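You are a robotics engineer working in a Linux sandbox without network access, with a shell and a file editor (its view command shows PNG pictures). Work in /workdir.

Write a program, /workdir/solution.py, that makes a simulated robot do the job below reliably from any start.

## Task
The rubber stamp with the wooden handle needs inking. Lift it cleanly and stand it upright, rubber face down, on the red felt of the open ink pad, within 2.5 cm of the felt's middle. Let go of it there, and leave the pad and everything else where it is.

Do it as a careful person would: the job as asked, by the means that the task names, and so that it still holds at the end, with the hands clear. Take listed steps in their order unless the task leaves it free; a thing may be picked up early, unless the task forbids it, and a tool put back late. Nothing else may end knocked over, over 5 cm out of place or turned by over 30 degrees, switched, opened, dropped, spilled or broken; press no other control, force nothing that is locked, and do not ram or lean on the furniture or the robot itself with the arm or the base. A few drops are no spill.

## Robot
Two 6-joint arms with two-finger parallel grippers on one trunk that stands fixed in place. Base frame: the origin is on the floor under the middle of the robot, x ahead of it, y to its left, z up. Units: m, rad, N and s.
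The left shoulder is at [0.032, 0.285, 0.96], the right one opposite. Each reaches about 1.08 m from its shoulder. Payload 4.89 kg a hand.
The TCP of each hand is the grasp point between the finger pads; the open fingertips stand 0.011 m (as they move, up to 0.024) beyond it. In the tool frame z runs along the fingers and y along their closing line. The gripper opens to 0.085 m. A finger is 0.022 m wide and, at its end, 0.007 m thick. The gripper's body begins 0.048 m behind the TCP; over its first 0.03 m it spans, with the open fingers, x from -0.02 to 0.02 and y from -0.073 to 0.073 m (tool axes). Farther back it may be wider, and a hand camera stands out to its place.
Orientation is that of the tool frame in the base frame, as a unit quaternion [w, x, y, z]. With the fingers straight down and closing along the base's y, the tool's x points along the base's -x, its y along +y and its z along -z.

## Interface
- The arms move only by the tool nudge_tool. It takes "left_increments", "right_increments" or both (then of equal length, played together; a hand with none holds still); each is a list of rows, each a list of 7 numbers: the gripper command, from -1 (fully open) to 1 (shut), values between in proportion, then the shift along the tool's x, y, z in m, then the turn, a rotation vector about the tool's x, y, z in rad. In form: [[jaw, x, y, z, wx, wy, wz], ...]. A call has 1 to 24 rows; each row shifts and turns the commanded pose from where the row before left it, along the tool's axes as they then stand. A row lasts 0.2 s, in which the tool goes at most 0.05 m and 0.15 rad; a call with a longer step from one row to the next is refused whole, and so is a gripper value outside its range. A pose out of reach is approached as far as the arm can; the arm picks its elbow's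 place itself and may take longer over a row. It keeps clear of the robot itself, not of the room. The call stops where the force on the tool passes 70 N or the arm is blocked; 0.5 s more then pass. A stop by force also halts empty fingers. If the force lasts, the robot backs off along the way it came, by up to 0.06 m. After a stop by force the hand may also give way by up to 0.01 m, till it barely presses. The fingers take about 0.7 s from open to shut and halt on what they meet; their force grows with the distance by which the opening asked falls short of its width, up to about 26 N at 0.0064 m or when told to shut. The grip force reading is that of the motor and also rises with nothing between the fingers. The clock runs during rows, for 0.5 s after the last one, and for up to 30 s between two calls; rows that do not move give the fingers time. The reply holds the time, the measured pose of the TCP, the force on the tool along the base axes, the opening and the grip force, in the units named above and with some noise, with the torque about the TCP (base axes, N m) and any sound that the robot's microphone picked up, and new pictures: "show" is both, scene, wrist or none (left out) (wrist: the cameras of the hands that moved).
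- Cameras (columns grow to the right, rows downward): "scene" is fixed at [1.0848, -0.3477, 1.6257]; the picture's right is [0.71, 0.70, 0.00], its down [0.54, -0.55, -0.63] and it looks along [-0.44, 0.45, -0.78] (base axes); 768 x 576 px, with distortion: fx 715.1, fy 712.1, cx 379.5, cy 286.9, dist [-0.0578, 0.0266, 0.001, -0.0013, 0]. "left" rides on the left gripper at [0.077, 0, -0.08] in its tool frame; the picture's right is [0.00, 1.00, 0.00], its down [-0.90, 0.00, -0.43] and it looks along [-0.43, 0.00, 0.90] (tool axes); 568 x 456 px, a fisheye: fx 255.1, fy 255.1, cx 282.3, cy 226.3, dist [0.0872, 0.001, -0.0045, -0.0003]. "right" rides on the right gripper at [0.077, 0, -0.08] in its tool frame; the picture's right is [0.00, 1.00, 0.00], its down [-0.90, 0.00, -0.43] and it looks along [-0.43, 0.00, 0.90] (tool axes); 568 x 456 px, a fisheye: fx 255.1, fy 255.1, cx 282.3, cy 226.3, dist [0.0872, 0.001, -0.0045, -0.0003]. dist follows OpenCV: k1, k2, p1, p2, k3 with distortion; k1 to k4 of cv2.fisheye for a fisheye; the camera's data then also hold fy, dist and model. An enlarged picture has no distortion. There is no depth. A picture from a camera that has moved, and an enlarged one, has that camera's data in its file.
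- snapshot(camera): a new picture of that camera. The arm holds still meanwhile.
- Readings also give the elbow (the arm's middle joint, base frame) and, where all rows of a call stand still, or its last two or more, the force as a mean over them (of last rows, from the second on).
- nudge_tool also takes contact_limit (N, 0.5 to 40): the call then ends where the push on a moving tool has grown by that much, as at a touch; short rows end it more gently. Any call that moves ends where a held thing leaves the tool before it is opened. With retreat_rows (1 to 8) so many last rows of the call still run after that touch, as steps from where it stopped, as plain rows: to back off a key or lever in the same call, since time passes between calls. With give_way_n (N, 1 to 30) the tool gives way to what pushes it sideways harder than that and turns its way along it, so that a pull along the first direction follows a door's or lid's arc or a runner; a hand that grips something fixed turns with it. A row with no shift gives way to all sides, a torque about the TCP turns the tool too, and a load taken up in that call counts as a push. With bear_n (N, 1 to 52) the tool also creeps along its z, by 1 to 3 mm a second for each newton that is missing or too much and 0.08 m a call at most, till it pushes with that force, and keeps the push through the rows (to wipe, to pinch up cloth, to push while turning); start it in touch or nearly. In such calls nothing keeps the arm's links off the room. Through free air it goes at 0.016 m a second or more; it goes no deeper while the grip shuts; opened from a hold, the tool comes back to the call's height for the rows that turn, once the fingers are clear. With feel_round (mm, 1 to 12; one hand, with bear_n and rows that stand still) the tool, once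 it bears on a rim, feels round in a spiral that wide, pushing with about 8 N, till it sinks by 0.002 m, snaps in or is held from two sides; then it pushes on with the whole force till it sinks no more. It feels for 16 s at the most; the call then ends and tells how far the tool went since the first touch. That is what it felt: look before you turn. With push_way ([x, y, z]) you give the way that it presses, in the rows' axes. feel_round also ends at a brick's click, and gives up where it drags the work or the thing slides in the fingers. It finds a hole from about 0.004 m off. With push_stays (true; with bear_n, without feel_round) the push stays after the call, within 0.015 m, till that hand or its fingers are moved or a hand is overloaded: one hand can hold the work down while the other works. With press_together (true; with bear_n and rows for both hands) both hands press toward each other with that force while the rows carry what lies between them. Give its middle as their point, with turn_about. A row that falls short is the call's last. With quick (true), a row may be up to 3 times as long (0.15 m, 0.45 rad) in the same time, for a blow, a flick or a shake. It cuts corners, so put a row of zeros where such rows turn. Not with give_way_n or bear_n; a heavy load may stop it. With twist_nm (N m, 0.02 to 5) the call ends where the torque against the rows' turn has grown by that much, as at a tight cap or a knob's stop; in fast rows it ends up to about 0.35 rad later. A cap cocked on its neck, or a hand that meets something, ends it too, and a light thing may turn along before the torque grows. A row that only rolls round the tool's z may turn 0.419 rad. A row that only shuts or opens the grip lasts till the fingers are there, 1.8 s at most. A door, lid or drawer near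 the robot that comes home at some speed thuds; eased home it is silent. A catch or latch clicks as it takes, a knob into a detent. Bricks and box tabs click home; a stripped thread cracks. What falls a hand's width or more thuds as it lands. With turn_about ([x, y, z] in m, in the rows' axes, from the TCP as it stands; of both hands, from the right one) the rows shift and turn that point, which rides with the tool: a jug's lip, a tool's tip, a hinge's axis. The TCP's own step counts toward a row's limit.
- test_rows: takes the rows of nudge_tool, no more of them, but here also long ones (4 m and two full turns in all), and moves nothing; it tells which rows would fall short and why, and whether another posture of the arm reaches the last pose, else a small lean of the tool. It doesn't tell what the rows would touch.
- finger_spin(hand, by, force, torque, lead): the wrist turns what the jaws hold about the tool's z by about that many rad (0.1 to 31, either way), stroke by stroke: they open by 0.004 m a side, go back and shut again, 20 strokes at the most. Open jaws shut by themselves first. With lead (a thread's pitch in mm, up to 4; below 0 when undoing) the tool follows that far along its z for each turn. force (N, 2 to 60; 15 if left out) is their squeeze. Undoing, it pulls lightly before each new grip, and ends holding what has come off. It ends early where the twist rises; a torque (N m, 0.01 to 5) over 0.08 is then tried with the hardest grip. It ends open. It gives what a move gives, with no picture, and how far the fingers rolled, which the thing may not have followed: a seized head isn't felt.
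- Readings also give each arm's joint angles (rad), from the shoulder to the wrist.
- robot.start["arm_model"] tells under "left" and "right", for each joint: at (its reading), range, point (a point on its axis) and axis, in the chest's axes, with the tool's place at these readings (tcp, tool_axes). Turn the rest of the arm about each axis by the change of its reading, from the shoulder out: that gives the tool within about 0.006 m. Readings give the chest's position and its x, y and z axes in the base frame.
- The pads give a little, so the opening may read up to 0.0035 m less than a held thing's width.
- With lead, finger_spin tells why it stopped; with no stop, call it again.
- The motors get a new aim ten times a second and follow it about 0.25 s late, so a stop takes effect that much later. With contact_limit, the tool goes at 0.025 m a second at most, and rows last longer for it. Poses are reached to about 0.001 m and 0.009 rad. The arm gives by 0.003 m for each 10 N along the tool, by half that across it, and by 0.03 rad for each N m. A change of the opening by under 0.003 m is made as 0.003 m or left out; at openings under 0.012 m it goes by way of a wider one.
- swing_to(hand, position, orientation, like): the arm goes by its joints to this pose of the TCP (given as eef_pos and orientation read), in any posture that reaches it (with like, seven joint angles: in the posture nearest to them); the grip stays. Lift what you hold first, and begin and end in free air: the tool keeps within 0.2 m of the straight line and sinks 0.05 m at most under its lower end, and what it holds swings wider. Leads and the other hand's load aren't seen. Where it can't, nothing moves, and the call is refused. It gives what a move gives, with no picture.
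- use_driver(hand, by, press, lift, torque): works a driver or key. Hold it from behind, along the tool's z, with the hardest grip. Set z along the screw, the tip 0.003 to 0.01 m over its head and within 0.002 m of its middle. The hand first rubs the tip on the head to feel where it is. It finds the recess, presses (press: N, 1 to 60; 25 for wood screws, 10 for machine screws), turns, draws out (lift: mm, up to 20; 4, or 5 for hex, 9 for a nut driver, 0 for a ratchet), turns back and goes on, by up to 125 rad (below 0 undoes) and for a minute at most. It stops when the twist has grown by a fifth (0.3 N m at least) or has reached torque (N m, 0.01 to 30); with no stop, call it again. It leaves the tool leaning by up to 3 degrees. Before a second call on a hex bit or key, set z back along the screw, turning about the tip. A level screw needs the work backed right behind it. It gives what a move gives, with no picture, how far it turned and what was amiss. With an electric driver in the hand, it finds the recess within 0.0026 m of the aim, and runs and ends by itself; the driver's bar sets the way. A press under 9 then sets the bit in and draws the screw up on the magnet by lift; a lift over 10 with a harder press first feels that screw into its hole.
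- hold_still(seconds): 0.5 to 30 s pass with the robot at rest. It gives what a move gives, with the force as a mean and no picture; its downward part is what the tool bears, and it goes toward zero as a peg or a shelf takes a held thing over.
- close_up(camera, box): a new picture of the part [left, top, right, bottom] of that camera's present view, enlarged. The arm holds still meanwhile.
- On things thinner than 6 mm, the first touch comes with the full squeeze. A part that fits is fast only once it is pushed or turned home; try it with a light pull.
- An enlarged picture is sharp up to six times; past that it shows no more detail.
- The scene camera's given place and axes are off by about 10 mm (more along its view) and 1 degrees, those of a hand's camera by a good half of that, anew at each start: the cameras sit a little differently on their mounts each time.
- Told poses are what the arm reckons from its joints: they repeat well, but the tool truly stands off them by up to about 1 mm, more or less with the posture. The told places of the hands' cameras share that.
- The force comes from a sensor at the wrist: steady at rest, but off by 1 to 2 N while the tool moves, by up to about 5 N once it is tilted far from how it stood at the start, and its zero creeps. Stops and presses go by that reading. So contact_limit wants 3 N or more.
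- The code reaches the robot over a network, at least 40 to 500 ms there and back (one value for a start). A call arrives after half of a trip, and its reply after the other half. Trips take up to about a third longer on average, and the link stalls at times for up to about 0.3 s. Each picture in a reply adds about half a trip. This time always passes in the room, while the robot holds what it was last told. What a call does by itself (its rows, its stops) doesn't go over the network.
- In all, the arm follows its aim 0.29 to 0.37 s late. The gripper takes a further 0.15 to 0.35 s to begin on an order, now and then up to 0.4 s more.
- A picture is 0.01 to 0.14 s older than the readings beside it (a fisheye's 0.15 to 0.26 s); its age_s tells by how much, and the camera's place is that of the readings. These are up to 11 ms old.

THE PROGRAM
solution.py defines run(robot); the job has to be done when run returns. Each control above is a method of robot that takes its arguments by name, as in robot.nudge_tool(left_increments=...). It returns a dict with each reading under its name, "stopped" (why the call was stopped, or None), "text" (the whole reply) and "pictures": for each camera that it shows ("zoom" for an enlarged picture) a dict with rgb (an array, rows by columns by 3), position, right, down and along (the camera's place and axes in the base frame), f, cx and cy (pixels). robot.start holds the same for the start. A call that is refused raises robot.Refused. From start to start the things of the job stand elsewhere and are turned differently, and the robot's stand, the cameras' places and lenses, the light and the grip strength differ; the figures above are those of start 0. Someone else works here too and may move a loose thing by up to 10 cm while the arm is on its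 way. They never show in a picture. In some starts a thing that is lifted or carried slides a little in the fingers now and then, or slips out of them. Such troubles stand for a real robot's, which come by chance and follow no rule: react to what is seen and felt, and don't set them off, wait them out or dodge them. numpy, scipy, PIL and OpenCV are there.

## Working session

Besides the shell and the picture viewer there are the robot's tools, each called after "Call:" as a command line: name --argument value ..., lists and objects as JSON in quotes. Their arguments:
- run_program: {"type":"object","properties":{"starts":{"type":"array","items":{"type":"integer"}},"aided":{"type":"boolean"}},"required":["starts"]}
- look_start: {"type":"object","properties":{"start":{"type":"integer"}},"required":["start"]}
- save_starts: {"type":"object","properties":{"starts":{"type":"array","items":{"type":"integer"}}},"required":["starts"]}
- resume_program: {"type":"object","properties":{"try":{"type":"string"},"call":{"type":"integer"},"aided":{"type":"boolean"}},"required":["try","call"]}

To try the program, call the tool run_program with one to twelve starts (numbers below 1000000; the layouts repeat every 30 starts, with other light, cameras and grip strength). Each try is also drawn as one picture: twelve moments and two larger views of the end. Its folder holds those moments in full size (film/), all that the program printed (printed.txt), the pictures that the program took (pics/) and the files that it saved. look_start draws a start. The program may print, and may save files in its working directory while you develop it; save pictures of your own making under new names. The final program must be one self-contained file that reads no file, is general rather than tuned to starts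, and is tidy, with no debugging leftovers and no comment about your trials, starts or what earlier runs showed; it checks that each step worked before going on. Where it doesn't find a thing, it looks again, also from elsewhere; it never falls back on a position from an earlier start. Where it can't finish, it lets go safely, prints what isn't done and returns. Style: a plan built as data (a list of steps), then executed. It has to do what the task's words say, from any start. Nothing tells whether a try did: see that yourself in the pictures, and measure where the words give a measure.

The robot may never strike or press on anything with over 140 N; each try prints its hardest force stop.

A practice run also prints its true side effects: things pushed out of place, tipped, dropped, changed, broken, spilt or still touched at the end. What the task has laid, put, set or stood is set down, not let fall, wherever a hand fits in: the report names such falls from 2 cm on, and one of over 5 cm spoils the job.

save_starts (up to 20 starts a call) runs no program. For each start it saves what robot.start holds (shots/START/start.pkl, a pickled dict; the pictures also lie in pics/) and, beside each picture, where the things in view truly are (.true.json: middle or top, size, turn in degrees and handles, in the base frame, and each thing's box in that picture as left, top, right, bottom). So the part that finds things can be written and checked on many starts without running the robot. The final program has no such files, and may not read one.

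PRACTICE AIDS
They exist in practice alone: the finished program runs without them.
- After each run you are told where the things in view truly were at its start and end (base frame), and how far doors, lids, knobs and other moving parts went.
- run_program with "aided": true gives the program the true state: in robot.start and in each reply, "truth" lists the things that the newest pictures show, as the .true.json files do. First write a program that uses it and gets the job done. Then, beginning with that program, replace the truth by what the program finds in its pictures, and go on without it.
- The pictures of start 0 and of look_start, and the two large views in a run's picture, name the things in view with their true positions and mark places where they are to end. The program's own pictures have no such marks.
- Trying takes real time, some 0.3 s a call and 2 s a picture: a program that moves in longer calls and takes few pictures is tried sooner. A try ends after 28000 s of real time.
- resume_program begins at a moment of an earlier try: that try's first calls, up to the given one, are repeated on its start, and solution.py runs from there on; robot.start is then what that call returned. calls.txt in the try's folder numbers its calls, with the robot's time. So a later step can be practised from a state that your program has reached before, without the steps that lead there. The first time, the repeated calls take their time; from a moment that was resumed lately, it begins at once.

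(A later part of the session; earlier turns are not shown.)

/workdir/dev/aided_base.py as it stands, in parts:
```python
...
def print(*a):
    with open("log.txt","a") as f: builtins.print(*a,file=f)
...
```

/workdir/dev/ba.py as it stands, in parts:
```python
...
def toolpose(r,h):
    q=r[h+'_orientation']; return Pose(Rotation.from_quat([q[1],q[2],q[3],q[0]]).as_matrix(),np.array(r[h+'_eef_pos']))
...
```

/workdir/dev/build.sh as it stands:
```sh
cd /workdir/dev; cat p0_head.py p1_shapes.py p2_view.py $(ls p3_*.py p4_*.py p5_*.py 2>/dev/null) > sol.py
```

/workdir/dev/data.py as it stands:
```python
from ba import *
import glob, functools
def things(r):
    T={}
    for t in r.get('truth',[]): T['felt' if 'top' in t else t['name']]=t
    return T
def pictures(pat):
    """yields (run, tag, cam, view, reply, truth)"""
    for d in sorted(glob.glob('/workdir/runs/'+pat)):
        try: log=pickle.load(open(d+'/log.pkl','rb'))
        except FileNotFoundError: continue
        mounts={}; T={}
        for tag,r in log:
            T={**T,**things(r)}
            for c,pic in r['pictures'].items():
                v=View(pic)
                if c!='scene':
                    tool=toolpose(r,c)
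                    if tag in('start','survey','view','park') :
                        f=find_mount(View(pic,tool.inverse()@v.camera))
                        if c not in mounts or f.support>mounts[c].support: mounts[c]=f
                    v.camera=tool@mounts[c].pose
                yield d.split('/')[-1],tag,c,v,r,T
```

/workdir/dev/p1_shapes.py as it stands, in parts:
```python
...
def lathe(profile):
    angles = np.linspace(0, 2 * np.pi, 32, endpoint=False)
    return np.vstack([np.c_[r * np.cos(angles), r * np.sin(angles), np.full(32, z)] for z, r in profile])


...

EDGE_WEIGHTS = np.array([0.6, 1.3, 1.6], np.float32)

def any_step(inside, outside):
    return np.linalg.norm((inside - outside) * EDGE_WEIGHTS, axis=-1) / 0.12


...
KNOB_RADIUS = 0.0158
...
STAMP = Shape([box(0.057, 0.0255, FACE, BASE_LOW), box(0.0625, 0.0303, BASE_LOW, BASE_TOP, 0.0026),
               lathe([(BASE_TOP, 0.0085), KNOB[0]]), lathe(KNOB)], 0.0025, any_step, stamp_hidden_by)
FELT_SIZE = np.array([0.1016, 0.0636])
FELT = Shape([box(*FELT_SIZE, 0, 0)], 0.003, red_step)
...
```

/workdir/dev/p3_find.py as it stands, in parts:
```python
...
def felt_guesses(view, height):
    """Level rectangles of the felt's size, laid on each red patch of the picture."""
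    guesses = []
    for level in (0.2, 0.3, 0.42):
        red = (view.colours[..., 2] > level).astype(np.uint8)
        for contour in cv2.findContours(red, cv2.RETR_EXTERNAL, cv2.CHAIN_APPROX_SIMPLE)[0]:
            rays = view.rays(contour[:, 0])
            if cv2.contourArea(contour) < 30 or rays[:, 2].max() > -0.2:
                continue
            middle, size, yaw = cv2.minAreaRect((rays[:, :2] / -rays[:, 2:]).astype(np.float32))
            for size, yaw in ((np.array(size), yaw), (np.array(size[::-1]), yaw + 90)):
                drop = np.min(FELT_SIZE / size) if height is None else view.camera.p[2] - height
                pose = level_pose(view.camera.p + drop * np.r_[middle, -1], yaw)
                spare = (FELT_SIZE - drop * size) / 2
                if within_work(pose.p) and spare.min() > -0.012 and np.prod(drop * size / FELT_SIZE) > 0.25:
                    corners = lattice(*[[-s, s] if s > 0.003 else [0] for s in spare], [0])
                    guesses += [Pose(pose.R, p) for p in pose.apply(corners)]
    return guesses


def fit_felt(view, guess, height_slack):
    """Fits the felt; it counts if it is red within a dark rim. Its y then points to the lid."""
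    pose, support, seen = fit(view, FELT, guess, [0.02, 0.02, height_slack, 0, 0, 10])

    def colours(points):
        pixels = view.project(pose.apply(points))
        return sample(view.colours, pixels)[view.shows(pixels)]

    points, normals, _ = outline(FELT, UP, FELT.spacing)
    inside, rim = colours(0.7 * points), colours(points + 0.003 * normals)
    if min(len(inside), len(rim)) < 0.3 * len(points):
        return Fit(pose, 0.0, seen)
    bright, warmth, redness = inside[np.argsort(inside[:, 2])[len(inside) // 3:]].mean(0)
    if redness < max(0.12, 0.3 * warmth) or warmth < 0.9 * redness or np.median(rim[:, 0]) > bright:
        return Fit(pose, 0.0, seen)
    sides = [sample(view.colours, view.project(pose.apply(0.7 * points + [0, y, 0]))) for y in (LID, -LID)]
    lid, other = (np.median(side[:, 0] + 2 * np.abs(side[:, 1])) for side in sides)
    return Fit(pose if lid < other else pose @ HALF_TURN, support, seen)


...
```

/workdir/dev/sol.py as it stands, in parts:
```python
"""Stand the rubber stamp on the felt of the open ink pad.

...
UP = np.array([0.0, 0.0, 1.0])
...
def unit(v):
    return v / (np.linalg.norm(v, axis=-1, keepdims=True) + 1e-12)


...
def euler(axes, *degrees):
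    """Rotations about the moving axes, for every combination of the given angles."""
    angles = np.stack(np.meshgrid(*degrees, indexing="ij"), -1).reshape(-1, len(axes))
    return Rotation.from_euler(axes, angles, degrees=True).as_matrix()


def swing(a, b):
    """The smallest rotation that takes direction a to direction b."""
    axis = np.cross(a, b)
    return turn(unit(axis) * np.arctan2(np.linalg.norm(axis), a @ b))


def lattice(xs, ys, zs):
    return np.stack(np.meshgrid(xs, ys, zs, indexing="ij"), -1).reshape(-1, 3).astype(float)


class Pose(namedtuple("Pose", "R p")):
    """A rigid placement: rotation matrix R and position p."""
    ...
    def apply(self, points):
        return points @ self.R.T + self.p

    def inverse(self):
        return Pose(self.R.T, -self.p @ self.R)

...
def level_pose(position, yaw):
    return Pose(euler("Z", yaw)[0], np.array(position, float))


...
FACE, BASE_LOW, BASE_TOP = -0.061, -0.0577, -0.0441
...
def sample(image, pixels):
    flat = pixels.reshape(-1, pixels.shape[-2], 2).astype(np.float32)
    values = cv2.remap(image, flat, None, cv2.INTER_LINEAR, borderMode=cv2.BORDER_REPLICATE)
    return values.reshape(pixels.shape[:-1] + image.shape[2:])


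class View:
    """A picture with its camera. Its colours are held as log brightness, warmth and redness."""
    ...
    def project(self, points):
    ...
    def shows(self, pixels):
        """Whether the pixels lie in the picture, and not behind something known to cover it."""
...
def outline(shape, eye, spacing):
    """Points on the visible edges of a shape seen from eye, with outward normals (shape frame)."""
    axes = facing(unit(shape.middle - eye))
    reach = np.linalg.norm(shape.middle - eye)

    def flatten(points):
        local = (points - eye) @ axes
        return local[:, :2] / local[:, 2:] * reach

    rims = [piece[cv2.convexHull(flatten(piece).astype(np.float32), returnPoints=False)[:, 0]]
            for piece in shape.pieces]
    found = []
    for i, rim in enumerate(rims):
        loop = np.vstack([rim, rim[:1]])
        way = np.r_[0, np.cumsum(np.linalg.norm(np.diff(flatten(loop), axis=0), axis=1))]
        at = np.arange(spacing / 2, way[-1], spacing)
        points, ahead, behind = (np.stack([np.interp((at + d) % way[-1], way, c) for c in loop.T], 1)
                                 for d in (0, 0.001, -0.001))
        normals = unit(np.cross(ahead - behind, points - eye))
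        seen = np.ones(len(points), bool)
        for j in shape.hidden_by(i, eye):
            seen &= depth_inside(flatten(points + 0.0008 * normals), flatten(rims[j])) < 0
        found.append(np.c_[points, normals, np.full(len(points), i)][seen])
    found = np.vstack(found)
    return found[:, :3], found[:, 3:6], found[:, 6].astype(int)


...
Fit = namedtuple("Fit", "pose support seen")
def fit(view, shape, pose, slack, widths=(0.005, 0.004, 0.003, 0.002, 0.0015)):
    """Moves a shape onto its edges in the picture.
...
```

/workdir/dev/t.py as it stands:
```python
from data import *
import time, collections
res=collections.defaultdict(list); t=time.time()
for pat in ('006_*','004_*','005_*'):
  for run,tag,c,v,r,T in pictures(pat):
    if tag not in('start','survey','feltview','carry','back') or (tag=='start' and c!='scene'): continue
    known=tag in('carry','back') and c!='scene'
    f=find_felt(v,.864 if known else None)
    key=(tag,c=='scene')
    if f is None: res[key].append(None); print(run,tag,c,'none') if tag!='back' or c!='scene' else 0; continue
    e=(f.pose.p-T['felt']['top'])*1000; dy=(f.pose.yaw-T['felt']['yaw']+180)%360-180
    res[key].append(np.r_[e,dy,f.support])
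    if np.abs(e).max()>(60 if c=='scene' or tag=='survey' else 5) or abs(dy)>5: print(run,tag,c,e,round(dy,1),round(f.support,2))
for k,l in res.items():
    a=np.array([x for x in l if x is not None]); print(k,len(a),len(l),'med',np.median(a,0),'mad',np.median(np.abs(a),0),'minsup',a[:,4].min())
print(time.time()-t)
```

View /workdir/dev/a.png

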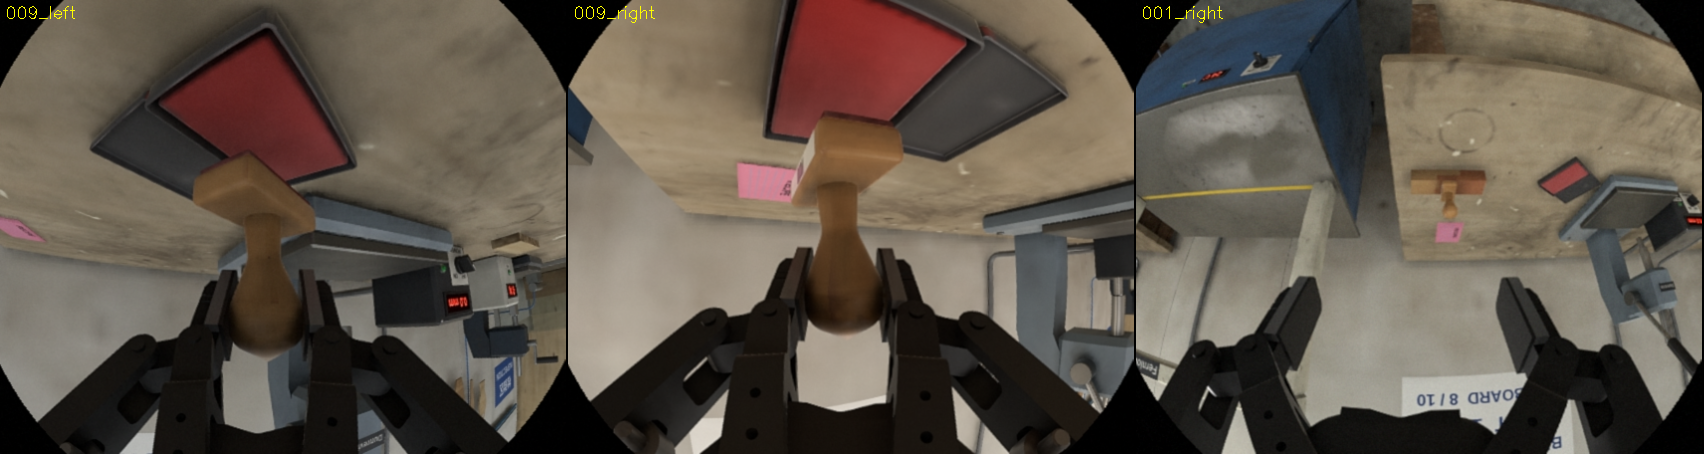

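```bash
cd /workdir/dev; export OMP_NUM_THREADS=1 OPENBLAS_NUM_THREADS=1
python3 - <<'E'
s=open('p3_find.py').read()
s=s.replace('''        red = (view.colours[..., 2] > level).astype(np.uint8)
''','''        red = view.colours[..., 2] > np.maximum(level, 0.3 * view.colours[..., 1])
        red = cv2.morphologyEx(red.astype(np.uint8), cv2.MORPH_OPEN, np.ones((3, 3)))
''')
s=s.replace("spare.min() > -0.012 and np.prod(drop * size / FELT_SIZE) > 0.25","spare.min() > -0.02 and np.prod(drop * size / FELT_SIZE) > 0.25")
s=s.replace("if s > 0.003 else","if abs(s) > 0.003 else")
s=s.replace('''    bright, warmth, redness = inside[np.argsort(inside[:, 2])[len(inside) // 3:]].mean(0)
    if redness < max(0.12, 0.3 * warmth) or warmth < 0.9 * redness or np.median(rim[:, 0]) > bright:
''','''    colour = inside[np.argsort(inside[:, 2])[len(inside) // 3:]].mean(0)
    rim_darker = np.median((colour - rim) @ LOG_RED)
    if colour[2] < max(0.12, 0.3 * colour[1]) or rim_darker < 0.5:
''')
s=s.replace("    sides = [","    if DEBUG: print(colour,rim_darker,support)\n    sides = [") if 0 else s
s+='''def woodiness(colours, bench):
    """From 0 to 1: how well colours suit the stamp's wood, which is warmer than the bench."""
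    _, warmth, redness = np.moveaxis(colours - bench, -1, 0)
    return np.clip((warmth - 0.02) / 0.16, 0, 1) * np.clip((0.2 - redness) / 0.1, 0, 1)


def outline_score(view, points, normals, gap, bench):
    """For many outlines at once: wood inside, and a step of colour across them but not along them."""
    pixels = [view.project(points + k * gap * normals) for k in (-1, 1)]
    inside, outside = (sample(view.colours, p) for p in pixels)
    along = np.minimum(*(any_step(inside, np.roll(inside, k, -2)) for k in (-1, 1)))
    step = np.clip(any_step(inside, outside) - 0.5 * along, 0, 1.5) / 1.5
    return np.mean(woodiness(inside, bench) * (0.1 + np.sqrt(step)) * view.shows(pixels[0]), -1)


def strongest(points, scores, apart, count):
    """The indices of the best-scoring points that lie apart from each other."""
    scores, chosen = scores.copy(), []
    while len(chosen) < count and scores.max(initial=-np.inf) > -np.inf:
        chosen.append(scores.argmax())
        scores[np.linalg.norm(points - points[chosen[-1]], axis=1) < apart] = -np.inf
    return chosen


def knob_guesses(view, low, high, bench):
    """Places in a box of space where the picture shows something like a wooden ball."""
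    places = lattice(*(np.arange(a, b, step) for a, b, step in zip(low, high, (0.0025, 0.0025, 0.0075))))
    pixels = view.project(places)
    seen = view.shows(pixels)
    wood = cv2.blur(woodiness(view.colours, bench), (3, 3))
    places = places[seen][wood[tuple(np.round(pixels[seen]).astype(int).T[::-1])] > 0.5]
    if not len(places):
        return places
    across = unit(np.cross(places - view.camera.p, UP))[:, None]
    along = unit(np.cross(places[:, None] - view.camera.p, across))
    angles = np.linspace(0, 2 * np.pi, 24, endpoint=False)[:, None]
    normals = np.cos(angles) * across + np.sin(angles) * along
    scores = np.concatenate([
        outline_score(view, places[i:i + 9999, None] + KNOB_RADIUS * normals[i:i + 9999],
                      normals[i:i + 9999], 0.0018, bench) for i in range(0, len(places), 9999)])
    flattened = view.camera.p + 0.3 * unit(places - view.camera.p) + 0.4 * places[:, 2:] * UP
    return places[strongest(flattened, scores, 0.004, 80)]


@lru_cache(None)
def stamp_outlines():
    """The stamp's outline (points and normals) as seen from all around."""
    eyes = np.vstack([euler("ZY", np.linspace(0, 360, int(36 * np.sin(np.radians(polar))), False), polar)
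                      for polar in range(5, 180, 10)])[:, :, 2]
    table = [np.hstack(outline(STAMP, 0.3 * eye, 0.001)[:2]) for eye in eyes]
    return eyes, np.array([rows[np.linspace(0, len(rows) - 1, 64).astype(int)] for rows in table])


def find_stamp(view, low, high, height, bench):
    """The best fit of the stamp with its knob in a box of space, standing or fallen, or None."""
    eyes, outlines = stamp_outlines()
    lowest = (RESTS[:, 2] @ STAMP.points.T).min(1)
    guesses = []
    for knob in knob_guesses(view, low, high, bench):
        turns = RESTS[np.abs(knob[2] + lowest - height - 0.015) < 0.027]
        seen = outlines[((view.camera.p - knob) @ turns @ eyes.T).argmax(1)]
        points, normals = (part @ turns.transpose(0, 2, 1) for part in (seen[..., :3], seen[..., 3:]))
        scores = outline_score(view, knob + points, normals, 0.0022, bench)
        guesses += [(scores[i], Pose(turns[i], knob))
                    for i in strongest(turns.reshape(-1, 9), scores, 0.7, 2)]
    guesses.sort(key=lambda guess: -guess[0])
    fits = [fit_stamp(view, pose, bench, [0.01, 0.01, 0.006, 8, 8, 10]) for _, pose in guesses[:16]]
    return max(fits, key=lambda f: f.support, default=None)


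def fit_stamp(view, guess, bench, slack):
    pose, support, seen = fit(view, STAMP, guess, slack)
    points, normals, _ = outline(STAMP, pose.inverse().apply(view.camera.p), STAMP.spacing)
    pixels = view.project(pose.apply(points - 0.0025 * normals))
    wood = woodiness(sample(view.colours, pixels), bench)[view.shows(pixels)]
    return Fit(pose, support * min(1, wood.sum() / (0.75 * len(wood) + 1)), seen)


def bench_colour(view, felt):
    """The colour of the bench around the pad."""
    ring = felt.apply(lathe([(-0.014, 0.13), (-0.014, 0.17), (-0.014, 0.21)]))
    pixels = view.project(ring)
    return np.median(sample(view.colours, pixels)[view.shows(pixels)], 0)


'''
open('p3_find.py','w').write(s)
s=open('p1_shapes.py').read()
s=s.replace("EDGE_WEIGHTS = ","LOG_RED = np.array([1.0, 0.48, 0.33])\nEDGE_WEIGHTS = ")
s=s.replace("FELT_SIZE = ","""RESTS = np.vstack([euler("Z", np.arange(0, 180, 10)),
                   euler("ZYZ", np.arange(0, 360, 6), [75, 90, 107], [0, 90]),
                   euler("ZYZ", np.arange(0, 360, 12), [25, 50], [0, 90])])
FELT_SIZE = """)
open('p1_shapes.py','w').write(s)
E
sh build.sh; python3 t.py | grep -v "scene none"
cat > t2.py <<'E'
from data import *
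import time, collections, sys
res=collections.defaultdict(list); bad=[]
def draw(v,r,c,P,tr,name):
    u0=v.project(tr); sc=np.linalg.norm(v.project(tr+[0,.01,0])-u0)*100; k=int(sc*.09)+10
    im=cv2.getRectSubPix(np.ascontiguousarray(r['pictures'][c]['rgb'][...,::-1]),(2*k,2*k),tuple(map(float,u0))); z=300/(2*k); im=cv2.resize(im,(300,300),interpolation=cv2.INTER_CUBIC)
    if P is not None:
        for p in v.project(P.apply(outline(STAMP,P.inverse().apply(v.camera.p),.003)[0])): cv2.circle(im,tuple(np.round((p-u0)*z+150).astype(int)),1,(0,255,0),-1)
    cv2.putText(im,name,(2,12),0,.42,(0,255,255),1); return im
for pat in sys.argv[1].split(','):
  for run,tag,c,v,r,T in pictures(pat):
    if tag not in sys.argv[2].split(','): continue
    if tag=='start' and c!='scene': continue
    st=T['rubber stamp']; K=np.array(st['handles'][0])
    if K[2]<.8 or not v.shows(v.project(K)): continue
    bench=bench_colour(v,level_pose(T['felt']['top'] if tag in('start','survey') else K*[1,1,0]+[0,0,.864],0))
    t=time.time(); f=find_stamp(v,[.65,-.3,.86],[1.25,.5,.955],.85,bench); t=time.time()-t
    key=(tag,c=='scene')
    e=(f.pose.p-K)*1000 if f else np.ones(3)*999; 
    ax=unit(K-st['centre']); da=np.degrees(np.arccos(np.clip(ax@f.pose.R[:,2],-1,1))) if f else 99
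    res[key].append(np.r_[e,da,f.support if f else 0,t])
    if np.abs(e).max()>(45 if c=='scene' else 25 if tag=='survey' else 6) or da>12:
        print(run,tag,c,e,round(da,1),round(f.support,2) if f else None); bad.append(draw(v,r,c,f.pose if f else None,K,f'{run[-7:]} {tag} {c}'))
for k,l in res.items():
    a=np.array(l); print(k,len(a),'med',np.median(a,0),'mad',np.median(np.abs(a),0)[:3],'sup',np.sort(a[:,4])[:6])
if bad:
    bad=bad[:18]; bad+=[bad[0]*0]*(-len(bad)%6); cv2.imwrite('a.png',np.vstack([np.hstack(bad[i:i+6]) for i in range(0,len(bad),6)]))
E
time python3 t2.py '006_*' survey,stampview,dropped,lying1,lying2
```

```text
005_start43 carry left none
005_start47 carry scene [ -0.66 -18.13  -5.6 ] 180.0 0.78
('start', True) 34 34 med [2.5  0.95 3.22 0.04 0.92] mad [6.9  6.03 7.54 0.36 0.92] minsup 0.47233815593277617
('survey', True) 12 12 med [6.64 3.34 4.02 0.11 0.91] mad [7.29 4.74 7.03 0.45 0.91] minsup 0.8656114377215289
('survey', False) 24 24 med [-9.99 -1.82  5.29 -0.27  0.91] mad [9.99 3.32 5.29 0.48 0.91] minsup 0.7129367446592974
('feltview', False) 12 12 med [-1.02 -0.21 -0.6   0.2   0.92] mad [1.02 0.26 0.87 0.37 0.92] minsup 0.5980386118356215
('carry', True) 22 22 med [-0.81 -0.06  0.97  0.22  0.72] mad [6.61 7.48 7.86 0.36 0.72] minsup 0.46060477757192647
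('carry', False) 21 22 med [-0.57 -0.14 -0.72  0.15  0.73] mad [0.57 0.6  0.72 0.48 0.73] minsup 0.6674556193938329
('back', True) 17 22 med [1.04 1.28 2.84 0.31 0.82] mad [7.23 6.75 7.95 0.36 0.82] minsup 0.4671317024009769
('back', False) 22 22 med [-1.29 -0.09 -0.58  0.04  0.8 ] mad [1.29 0.38 0.75 0.26 0.8 ] minsup 0.6504435182083675
22.92928719520569
006_start0 survey right [ 29.98   8.87 -22.38] 5.0 0.74
006_start0 survey left [ 44.66 -23.16 -26.83] 3.5 0.68
006_start0 lying2 scene [18.44 -6.27 24.08] 41.3 0.59
006_start11 dropped left [ 6.7  -0.41 -7.55] 2.3 0.67
006_start12 lying2 scene [ 25.07 -62.85   9.83] 91.0 0.54
006_start15 dropped scene [ 213.6  -258.76    9.71] 123.6 0.49
006_start15 dropped right [-6.15 -1.21  5.87] 4.4 0.69
006_start15 lying1 right [ 180.28 -210.49  -19.93] 51.6 0.6
006_start15 lying2 scene [ 235.54 -261.59   47.36] 125.2 0.47
006_start20 survey left [-28.77  48.02 -42.97] 53.0 0.68
006_start20 lying1 right [-5.74 48.81 19.29] 68.2 0.57
006_start21 dropped left [-137.3  -229.27   73.55] 114.8 0.47
006_start24 survey right [ 48.54   2.2  -30.09] 4.8 0.8
006_start24 survey left [ 30.47 -23.07 -21.06] 3.4 0.69
006_start3 dropped scene [14.68 58.23 38.69] 88.2 0.65
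006_start3 lying2 scene [17.72 63.4  45.86] 90.7 0.61
006_start7 survey right [ 25.6    4.6  -17.76] 3.9 0.79
006_start7 survey left [ 28.15 -19.71 -17.15] 1.3 0.71
006_start7 dropped left [-109.33  -85.47   57.87] 142.3 0.48
006_start7 lying2 left [-83.04 -65.19  41.16] 141.8 0.42
('survey', True) 12 med [ 4.25  3.92 -3.33  1.72  0.76  0.78] mad [9.71 8.22 7.39] sup [0.49 0.64 0.68 0.75 0.75 0.75]
('survey', False) 24 med [ 16.69   1.1  -14.59   2.96   0.75   0.92] mad [17.64  9.22 14.59] sup [0.58 0.63 0.65 0.65 0.67 0.68]
('stampview', False) 12 med [ 1.92 -0.04 -2.71  1.29  0.76  0.81] mad [1.92 0.49 2.71] sup [0.7  0.73 0.74 0.74 0.75 0.75]
('dropped', True) 10 med [ 5.02  5.49 -0.69  1.8   0.71  0.79] mad [6.49 6.79 4.08] sup [0.49 0.51 0.65 0.67 0.71 0.71]
('dropped', False) 10 med [-1.96 -1.21  1.69  2.54  0.68  0.84] mad [2.79 1.21 3.21] sup [0.47 0.48 0.6  0.64 0.67 0.69]
('lying1', False) 10 med [ 1.15  0.32 -1.8   2.17  0.63  0.8 ] mad [2.32 1.1  2.43] sup [0.49 0.57 0.6  0.61 0.62 0.65]
('lying2', True) 10 med [7.1  2.5  5.36 3.41 0.62 0.76] mad [9.36 9.02 9.38] sup [0.47 0.5  0.54 0.59 0.61 0.62]
('lying2', False) 10 med [-0.24 -0.07 -0.53  2.15  0.67  0.92] mad [1.36 0.48 1.48] sup [0.42 0.47 0.63 0.64 0.65 0.69]
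real	1m34.811s
user	1m31.398s
sys	0m3.644s
```

View /workdir/dev/a.png

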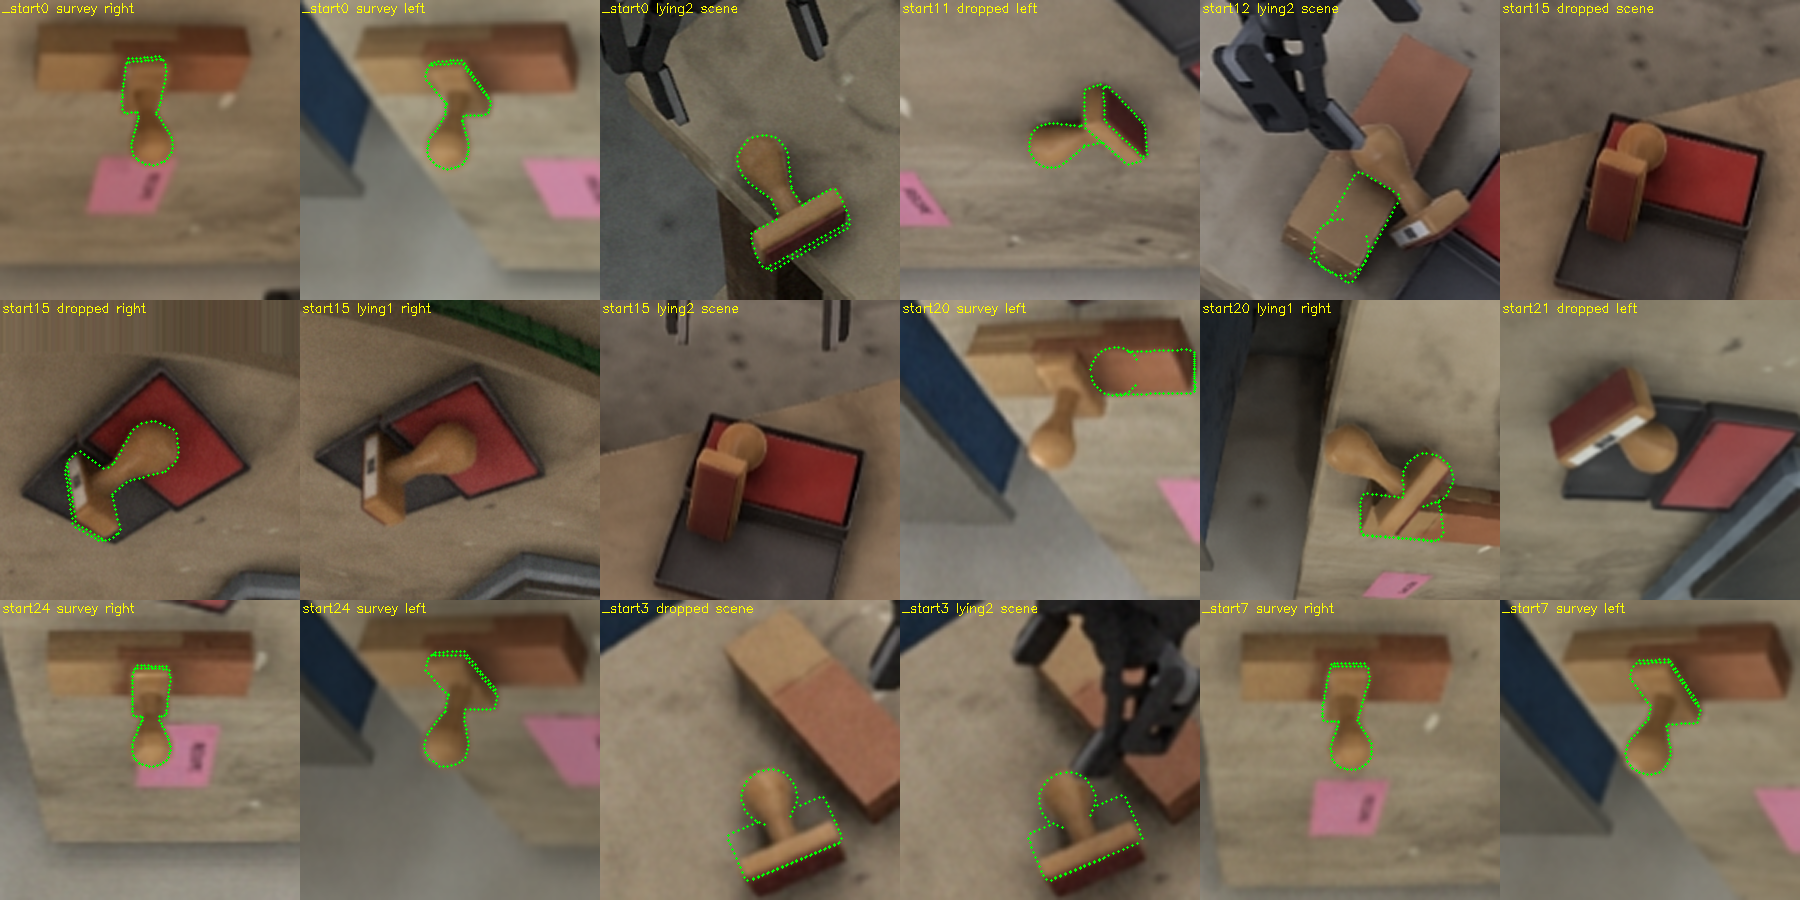

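```bash
cd /workdir/dev; export OMP_NUM_THREADS=1 OPENBLAS_NUM_THREADS=1
cat > mk.py <<'E'
from data import *
items=[]
for pat,tags in (('006_*','survey,stampview,dropped,lying1,lying2'),('004_*','view,back'),('005_*','view,back')):
  for run,tag,c,v,r,T in pictures(pat):
    if tag not in tags.split(','): continue
    if tag in('view','back') and c=='scene': continue
    st=T['rubber stamp']; K=np.array(st['handles'][0])
    if K[2]<.8 or not v.shows(v.project(K)): continue
    bench=bench_colour(v,level_pose(T['felt']['top'] if tag in('start','survey') else K*[1,1,0]+[0,0,.864],0))
    items.append(dict(run=run,tag=tag,c=c,pic=r['pictures'][c],camera=tuple(v.camera),st=st,K=K,bench=bench,felt=T['felt'],tool=None if c=='scene' else tuple(toolpose(r,c)),block=T.get('half-lap joint sample')))
pickle.dump(items,open('items.pkl','wb')); print(len(items))
E
python3 mk.py; cat > t.py <<'E'
from ba import *
items=pickle.load(open('items.pkl','rb'))
for it in items:
    if it['tag'] not in('lying1','lying2') or it['c']=='scene': continue
    v=View(it['pic'],Pose(*it['camera'])); K=it['K']; ax=unit(K-it['st']['centre'])
    g=knob_guesses(v,[.65,-.3,.86],[1.25,.5,.955],it['bench']); d=unit(K-v.camera.p); e=g-K; lat=np.linalg.norm(e-np.outer(e@d,d),axis=1); ok=np.where((lat<.004)&(np.abs(e@d)<.02))[0]
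    Rs=swing(UP,ax)@euler('Z',np.arange(0,180,15)); f=max((fit_stamp(v,Pose(R,K),it['bench'],[.005]*3+[4,4,10]) for R in Rs),key=lambda f:f.support)
    col=lambda p: sample(v.colours,v.project(f.pose.apply(np.array([p],float))))[0]-it['bench']
    eye=f.pose.inverse().apply(v.camera.p)
    print(it['run'][-7:],it['tag'],ok[:4],round(f.support,2),'knob',col([0,0,0]),'neck',col([0,0,-.025]),'face',col([0,0,FACE]) if eye[2]<FACE-.02 else '')
E
python3 t.py
```

```text
142
_start0 lying1 [0 1 2 7] 0.84 knob [0.21 0.37 0.01] neck [ 0.05  0.4  -0.  ] face 
_start0 lying2 [0 1 2 3] 0.85 knob [-0.07  0.54 -0.01] neck [ 0.09  0.48 -0.  ] face 
start11 lying1 [0 1 2 3] 0.8 knob [0.   0.34 0.01] neck [-0.12  0.37  0.02] face 
start11 lying2 [0 1 2 3] 0.64 knob [-0.06  0.34  0.03] neck [-0.12  0.3   0.02] face [-0.99  0.36  0.29]
start12 lying1 [ 0  2 20 34] 0.79 knob [-0.06  0.45 -0.01] neck [-0.14  0.42 -0.  ] face 
start12 lying2 [0 1 2 9] 0.65 knob [-0.1   0.47  0.01] neck [0.12 0.3  0.01] face 
start15 lying1 [ 0  1 10 38] 0.6 knob [-0.14  0.42  0.01] neck [-0.04  0.26  0.02] face 
start15 lying2 [0 1 2 5] 0.74 knob [-0.33  0.43  0.01] neck [-0.06  0.34  0.03] face 
start20 lying1 [0 1 3 5] 0.77 knob [ 0.21  0.46 -0.01] neck [ 0.18  0.48 -0.  ] face 
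start20 lying2 [0 1 2 3] 0.76 knob [ 0.02  0.51 -0.01] neck [0.02 0.44 0.01] face 
start21 lying1 [0 1 2 4] 0.48 knob [-0.12  0.36  0.01] neck [-0.27  0.37  0.02] face [-0.72  0.37  0.3 ]
start21 lying2 [0 1 2 4] 0.82 knob [-0.27  0.3   0.06] neck [-0.36  0.39  0.02] face 
start24 lying1 [ 0  2  7 15] 0.61 knob [-0.02  0.37  0.01] neck [-0.45  0.47  0.01] face 
start24 lying2 [ 2  3  4 21] 0.61 knob [-0.17  0.39  0.01] neck [-0.53  0.47  0.02] face 
_start3 lying1 [0 1 4 8] 0.75 knob [-0.12  0.31  0.02] neck [-0.28  0.39 -0.  ] face 
_start3 lying2 [0 1 2 3] 0.77 knob [-0.37  0.36  0.01] neck [-0.48  0.31  0.02] face 
_start7 lying1 [0 1 2 5] 0.62 knob [-0.03  0.34  0.  ] neck [-0.2   0.35  0.02] face [-0.91  0.39  0.28]
_start7 lying2 [0 1 2 4] 0.51 knob [-0.14  0.38 -0.  ] neck [-0.28  0.42 -0.  ] face [-1.01  0.42  0.3 ]
_start9 lying1 [0 1 2 4] 0.76 knob [-0.11  0.35  0.01] neck [-0.09  0.39  0.  ] face 
_start9 lying2 [0 1 2 3] 0.74 knob [-0.13  0.37  0.  ] neck [-0.24  0.46 -0.  ] face 
```

```bash
cd /workdir/dev; export OMP_NUM_THREADS=1 OPENBLAS_NUM_THREADS=1
python3 - <<'E'
s=open('p3_find.py').read()
a=s.index('def woodiness'); b=s.index('def bench_colour')
s=s[:a]+'''def warm(colours, bench):
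    """From 0 to 1: whether colours are warmer than the bench, as the whole stamp is."""
    return np.clip((colours[..., 1] - bench[1] - 0.04) / 0.16, 0, 1)


def red(colours, bench):
    """From 0 to 1: whether colours are as red as rubber or felt."""
    return np.clip((colours[..., 2] - bench[2] - 0.1) / 0.1, 0, 1)


def outline_score(view, points, normals, gap, bench):
    """For many outlines at once: warm inside, and a step of colour across them but not along them."""
    pixels = [view.project(points + k * gap * normals) for k in (-1, 1)]
    inside, outside = (sample(view.colours, p) for p in pixels)
    along = np.minimum(*(any_step(inside, np.roll(inside, k, -2)) for k in (-1, 1)))
    step = np.clip(any_step(inside, outside) - 0.5 * along, 0, 2) / 2
    return np.mean((0.2 + 0.8 * warm(inside, bench)) * np.sqrt(step) * view.shows(pixels[0]), -1)


def strongest(points, scores, apart, count):
    """The indices of the best-scoring points that lie apart from each other."""
    scores, chosen = scores.copy(), []
    while len(chosen) < count and scores.max(initial=-np.inf) > -np.inf:
        chosen.append(scores.argmax())
        scores[np.linalg.norm(points - points[chosen[-1]], axis=1) < apart] = -np.inf
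    return chosen


def knob_score(view, places, bench):
    across = unit(np.cross(places - view.camera.p, UP))[:, None]
    along = unit(np.cross(places[:, None] - view.camera.p, across))
    angles = np.linspace(0, 2 * np.pi, 24, endpoint=False)[:, None]
    normals = np.cos(angles) * across + np.sin(angles) * along
    return outline_score(view, places[:, None] + KNOB_RADIUS * normals, normals, 0.0018, bench)


def knob_guesses(view, low, high, bench):
    """Places in a box of space where the picture shows something like a wooden ball, with scores."""
    places = lattice(*(np.arange(a, b, step) for a, b, step in zip(low, high, (0.0025, 0.0025, 0.0075))))
    pixels = view.project(places)
    seen = view.shows(pixels)
    wood = cv2.blur(warm(view.colours, bench) * (1 - red(view.colours, bench)), (3, 3))
    places = places[seen][wood[tuple(np.round(pixels[seen]).astype(int).T[::-1])] > 0.5]
    if not len(places):
        return []
    scores = np.concatenate([knob_score(view, part, bench)
                             for part in np.array_split(places, len(places) // 10000 + 1)])
    spread = 0.3 * unit(places - view.camera.p) + 0.5 * places[:, 2:] * UP
    return [(scores[i], places[i]) for i in strongest(spread, scores, 0.0035, 60)]


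@lru_cache(None)
def stamp_outlines():
    """The stamp's outline (points and normals) as seen from all around."""
    eyes = np.vstack([euler("ZY", np.linspace(0, 360, int(45 * np.sin(np.radians(polar))), False), polar)
                      for polar in range(4, 180, 8)])[:, :, 2]
    table = [np.hstack(outline(STAMP, 0.25 * eye, 0.001)[:2]) for eye in eyes]
    return eyes, np.array([rows[np.linspace(0, len(rows) - 1, 64).astype(int)] for rows in table])


def find_stamp(view, low, high, height, bench):
    """The best fit of the stamp with its knob in a box of space, standing or fallen, or None."""
    eyes, outlines = stamp_outlines()
    lowest = (RESTS[:, 2] @ STAMP.points.T).min(1)
    guesses = []
    for roundness, knob in knob_guesses(view, low, high, bench):
        turns = RESTS[np.abs(knob[2] + lowest - height - 0.015) < 0.027]
        seen = outlines[((view.camera.p - knob) @ turns @ eyes.T).argmax(1)]
        points, normals = (part @ turns.transpose(0, 2, 1) for part in (seen[..., :3], seen[..., 3:]))
        scores = roundness * outline_score(view, knob + points, normals, 0.0022, bench)
        guesses += [(scores[i], Pose(turns[i], knob))
                    for i in strongest(turns.reshape(-1, 9), scores, 0.5, 4)]
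    guesses.sort(key=lambda guess: -guess[0])
    fits = [fit_stamp(view, pose, bench, [0.01, 0.01, 0.006, 8, 8, 10]) for _, pose in guesses[:24]]
    if ALL is not None: ALL[:] = fits
    return max(fits, key=lambda f: f.support, default=None)


ALL = None


def fit_stamp(view, guess, bench, slack):
    """Fits the stamp; its support is lowered where a part of it lacks its edges or its colour."""
    pose, support, seen = fit(view, STAMP, guess, slack)
    eye = pose.inverse().apply(view.camera.p)
    points, normals, pieces = outline(STAMP, eye, STAMP.spacing)
    points, normals = pose.apply(points), normals @ pose.R.T
    shown = view.shows(view.project(points))
    parts = [outline_score(view, points[part], normals[part], 0.0012, bench)
             for part in (shown & (pieces < 2), shown & (pieces >= 2)) if part.sum() > 5]
    face = sample(view.colours, view.project(pose.apply(lattice([-0.018, 0, 0.018], [0], [FACE]))))
    is_red = np.median(red(face, bench))
    looks_at_face = -unit(eye - FACE * UP)[2]
    wrong = 1 - is_red if looks_at_face > 0.2 else 0
    return Fit(pose, np.sqrt(support * min(parts, default=0)) * (1 - 0.3 * wrong), seen)


'''+s[b:]
s=s.replace("        red = view.colours[..., 2] > np","        mask = view.colours[..., 2] > np").replace("        red = cv2.morphologyEx(red.astype","        mask = cv2.morphologyEx(mask.astype").replace("findContours(red,","findContours(mask,")
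open('p3_find.py','w').write(s)
E
sh build.sh
cat > t2.py <<'E'
from ba import *
import time, collections, sys, multiprocessing as mp
items=pickle.load(open('items.pkl','rb')); sol.ALL=[]
def draw(v,pic,P,tr,name):
    u0=v.project(tr); sc=np.linalg.norm(v.project(tr+[0,.01,0])-u0)*100; k=int(sc*.09)+10
    im=cv2.getRectSubPix(np.ascontiguousarray(pic['rgb'][...,::-1]),(2*k,2*k),tuple(map(float,u0))); z=260/(2*k); im=cv2.resize(im,(260,260),interpolation=cv2.INTER_CUBIC)
    if P is not None:
        for p in v.project(P.apply(outline(STAMP,P.inverse().apply(v.camera.p),.003)[0])): cv2.circle(im,tuple(np.round((p-u0)*z+130).astype(int)),1,(0,255,0),-1)
    cv2.putText(im,name,(2,12),0,.42,(0,255,255),1); return im
def one(it):
    v=View(it['pic'],Pose(*it['camera'])); K=it['K']; ax=unit(K-it['st']['centre']); far=it['c']=='scene' or it['tag']=='survey'
    t=time.time(); f=find_stamp(v,[.65,-.3,.86],[1.25,.5,.955],.85,it['bench']); t=time.time()-t
    def good(f): return np.abs(f.pose.p-K).max()<(.05 if far else .01) and ax@f.pose.R[:,2]>np.cos(np.radians(15))
    tr=max([g.support for g in sol.ALL if good(g)],default=0); fa=max([g.support for g in sol.ALL if np.abs(g.pose.p-K).max()>.05 or ax@g.pose.R[:,2]<.8],default=0)
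    # best false with the stamp masked
    v.covers=[K+lattice(*[[-.02,.02]]*3)]; g=find_stamp(v,[.65,-.3,.86],[1.25,.5,.955],.85,it['bench']); v.covers=[]
    name=f"{it['run'][-7:]} {it['tag']} {it['c']}"
    return name,(it['tag'][:5],it['c']=='scene'),np.r_[(f.pose.p-K)*1000,np.degrees(np.arccos(min(1,ax@f.pose.R[:,2]))),tr,fa,g.support if g else 0,t],None if good(f) else draw(v,it['pic'],f.pose,K,name)
res=collections.defaultdict(list); bad=[]
for name,key,a,im in mp.Pool(2).map(one,items):
    res[key].append(a)
    if im is not None: bad.append(im); print(name,a[:6])
for k,l in res.items():
    a=np.array(l); print(k,len(a),'med',np.median(a,0),'true',np.sort(a[:,4])[:4],'false',np.sort(a[:,6])[-3:])
if bad:
    bad=bad[:18]; bad+=[bad[0]*0]*(-len(bad)%6); cv2.imwrite('a.png',np.vstack([np.hstack(bad[i:i+6]) for i in range(0,len(bad),6)]))
E
time python3 t2.py
```

```text
start12 lying2 scene [27.98 42.85 53.18 97.13  0.49  0.53]
start15 lying1 right [-22.41  -7.97  22.08 107.69   0.53   0.62]
start20 dropped scene [-10.99 -13.1   21.17  41.     0.54   0.56]
start20 lying2 right [  5.24 127.86  24.08  85.55   0.52   0.55]
_start7 dropped left [10.1  -2.89 -5.33  3.62  0.78  0.56]
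start30 back right [-26.78 -18.92 -36.6   93.86   0.     0.53]
start32 back left [-48.75 -12.3  -19.72  26.48   0.     0.6 ]
start33 back left [129.9  -68.93 -51.18  74.85   0.     0.57]
start34 back right [ -7.07   7.29 -53.94 106.48   0.     0.51]
start36 back right [  0.81   1.3  -49.79 103.83   0.     0.57]
start37 back left [ -0.21   0.7  -47.25  99.1    0.     0.59]
start39 back left [  2.04   5.08 -52.71  95.83   0.     0.49]
start40 back right [-46.06  -9.87 -21.14  24.13   0.     0.6 ]
start42 back right [187.06  38.39 -50.79  77.49   0.     0.55]
start44 back left [-19.15  -6.87 -48.44 105.14   0.     0.56]
start46 back left [-34.45 -14.7  -32.19  87.77   0.     0.53]
start47 back right [-32.61  -5.43 -39.36 104.31   0.     0.56]
start50 back right [-27.66  32.74 -19.33  90.24   0.41   0.59]
start51 back left [-47.84   3.34 -16.99  23.37   0.     0.55]
('surve', True) 12 med [-2.91  7.56 -6.56  1.29  0.75  0.52  0.56  0.81] true [0.62 0.65 0.67 0.68] false [0.63 0.68 0.74]
('surve', False) 24 med [ 17.62  -3.16 -15.23   2.61   0.65   0.49   0.6    0.88] true [0.53 0.57 0.58 0.58] false [0.64 0.67 0.7 ]
('stamp', False) 12 med [ 1.87 -0.02 -2.91  1.23  0.81  0.53  0.58  0.81] true [0.68 0.74 0.76 0.79] false [0.6  0.6  0.61]
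('dropp', True) 10 med [ 5.02  5.52 -2.64  1.8   0.8   0.54  0.48  0.81] true [0.54 0.7  0.71 0.72] false [0.53 0.57 0.57]
('dropp', False) 10 med [-0.87 -0.98 -0.8   2.27  0.79  0.54  0.56  0.84] true [0.65 0.67 0.74 0.78] false [0.59 0.61 0.61]
('lying', False) 20 med [ 0.31 -0.04 -0.95  2.02  0.83  0.51  0.54  0.84] true [0.52 0.53 0.6  0.62] false [0.61 0.62 0.77]
('lying', True) 10 med [ 5.38  5.45 -3.32  2.72  0.71  0.53  0.52  0.81] true [0.49 0.56 0.63 0.67] false [0.54 0.55 0.55]
('view', False) 22 med [ 2.74 -0.36 -2.22  1.77  0.76  0.52  0.55  0.89] true [0.66 0.67 0.67 0.67] false [0.6 0.6 0.6]
('back', False) 22 med [ -0.03   0.37 -20.43  50.67   0.     0.54   0.55   0.91] true [0. 0. 0. 0.] false [0.69 0.69 0.69]
real	2m21.098s
user	4m23.918s
sys	0m10.427s
```

View /workdir/dev/a.png

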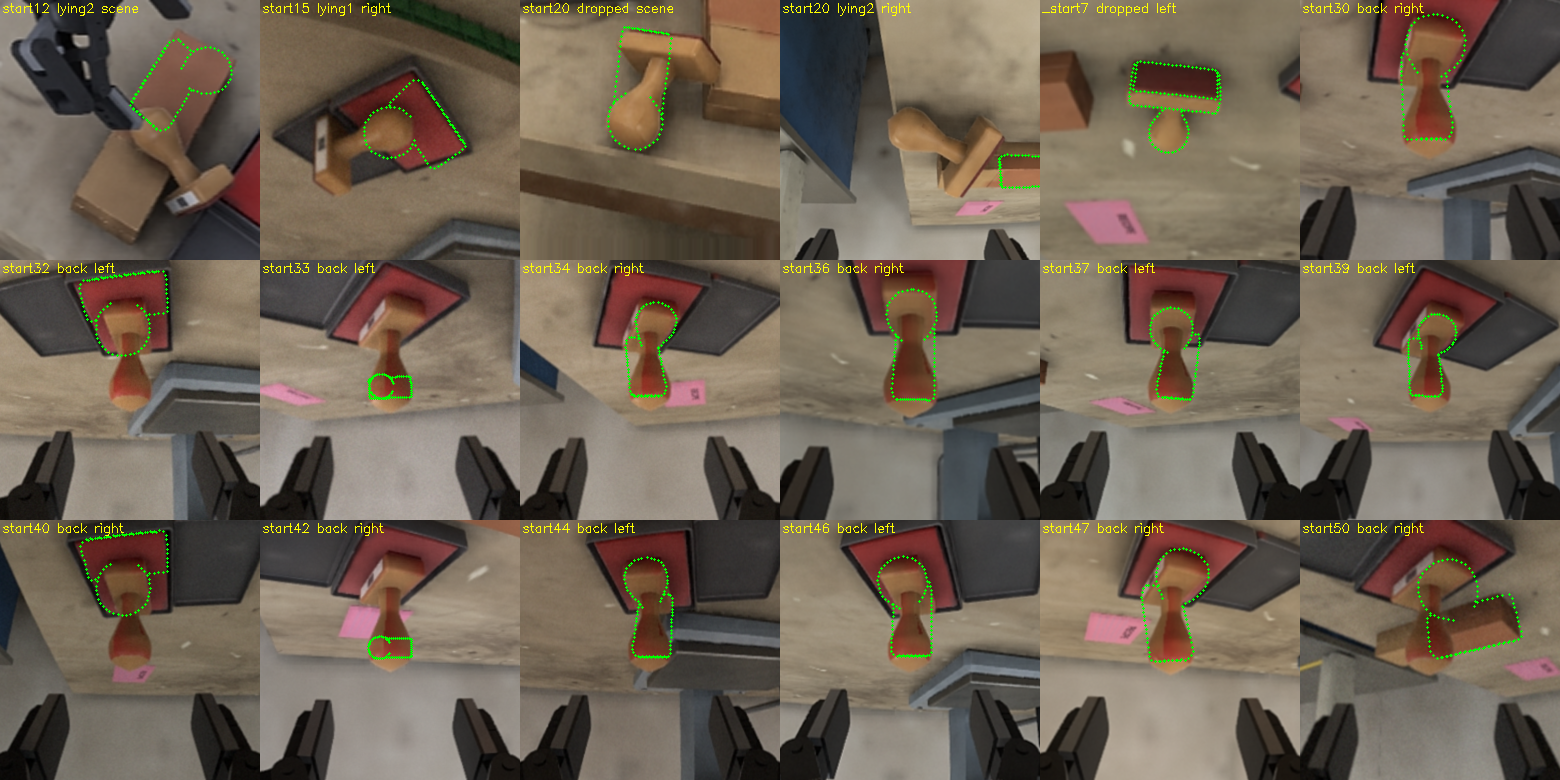

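```bash
cd /workdir/dev; export OMP_NUM_THREADS=1 OPENBLAS_NUM_THREADS=1
python3 - <<'E'
s=open('p3_find.py').read()
a=s.index('def warm('); b=s.index('def outline_score')
s=s[:a]+'''def woody(colours, bench):
    """From 0 to 1: whether colours are warmer than the bench but less red than felt, as the stamp's are."""
    _, warmth, redness = np.moveaxis(colours - bench, -1, 0)
    return np.clip((warmth - 0.04) / 0.16, 0, 1) * np.clip((0.38 - redness) / 0.2, 0, 1)


'''+s[b:]
s=s.replace("warm(inside, bench)","woody(inside, bench)").replace("warm(view.colours, bench) * (1 - red(view.colours, bench))","woody(view.colours, bench)")
s=s.replace("].astype","].astype").replace(".T[::-1])] > 0.5]",".T[::-1])] > 0.3]")
s=s.replace('''    is_red = np.median(red(face, bench))
    looks_at_face = -unit(eye - FACE * UP)[2]
    wrong = 1 - is_red if looks_at_face > 0.2 else 0
    return Fit(pose, np.sqrt(support * min(parts, default=0)) * (1 - 0.3 * wrong), seen)
''','''    from_below = -unit(eye - FACE * UP)[2]
    trust = 1 - 0.3 * (from_below > 0.2 and np.median(face[:, 2]) < bench[2] + 0.12)
    trust *= 1 - np.clip(abs(from_below) - 0.8, 0, 0.15)
    return Fit(pose, trust * np.sqrt(support * min(parts, default=0)), seen)
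''')
s=s.replace("warm inside, and","wood inside, and")
open('p3_find.py','w').write(s)
E
sh build.sh; time python3 t2.py
```

```text
start12 survey scene [ 31.26  11.15 -43.1   66.47   0.55   0.57]
start12 lying2 scene [27.98 42.85 53.18 97.13  0.45  0.51]
start20 lying2 right [  5.24 127.86  24.08  85.55   0.52   0.55]
start33 back left [ 33.76 -14.55 -19.97   2.46   0.59   0.47]
start39 back left [13.75 -1.4  -4.3   7.89  0.    0.48]
start42 back right [32.32  6.66 -8.91  1.91  0.57  0.45]
('surve', True) 12 med [-2.91  7.6  -6.56  1.53  0.73  0.51  0.5   0.88] true [0.55 0.61 0.65 0.65] false [0.56 0.68 0.73]
('surve', False) 24 med [ 17.62  -3.16 -15.23   2.61   0.65   0.48   0.52   1.02] true [0.53 0.57 0.58 0.58] false [0.57 0.59 0.59]
('stamp', False) 12 med [ 1.87 -0.02 -2.91  1.23  0.81  0.5   0.5   0.87] true [0.68 0.74 0.76 0.79] false [0.51 0.51 0.53]
('dropp', True) 10 med [ 5.02  5.53 -2.64  1.8   0.79  0.47  0.47  0.9 ] true [0.54 0.69 0.69 0.7 ] false [0.51 0.52 0.72]
('dropp', False) 10 med [-0.87 -0.6  -0.8   2.01  0.76  0.48  0.49  0.92] true [0.67 0.69 0.74 0.74] false [0.55 0.56 0.58]
('lying', False) 20 med [ 0.31 -0.04 -0.95  2.02  0.79  0.43  0.5   0.98] true [0.52 0.56 0.57 0.59] false [0.59 0.64 0.67]
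('lying', True) 10 med [ 5.38  5.45 -3.32  2.72  0.68  0.47  0.49  0.91] true [0.45 0.56 0.63 0.67] false [0.51 0.52 0.72]
('view', False) 22 med [ 2.74 -0.36 -2.22  1.77  0.76  0.47  0.48  0.92] true [0.66 0.67 0.67 0.67] false [0.51 0.51 0.51]
('back', False) 22 med [ 1.6   0.27 -1.63  1.73  0.75  0.48  0.49  0.94] true [0.   0.53 0.57 0.59] false [0.54 0.56 0.56]
real	2m34.403s
user	4m51.904s
sys	0m10.273s
```

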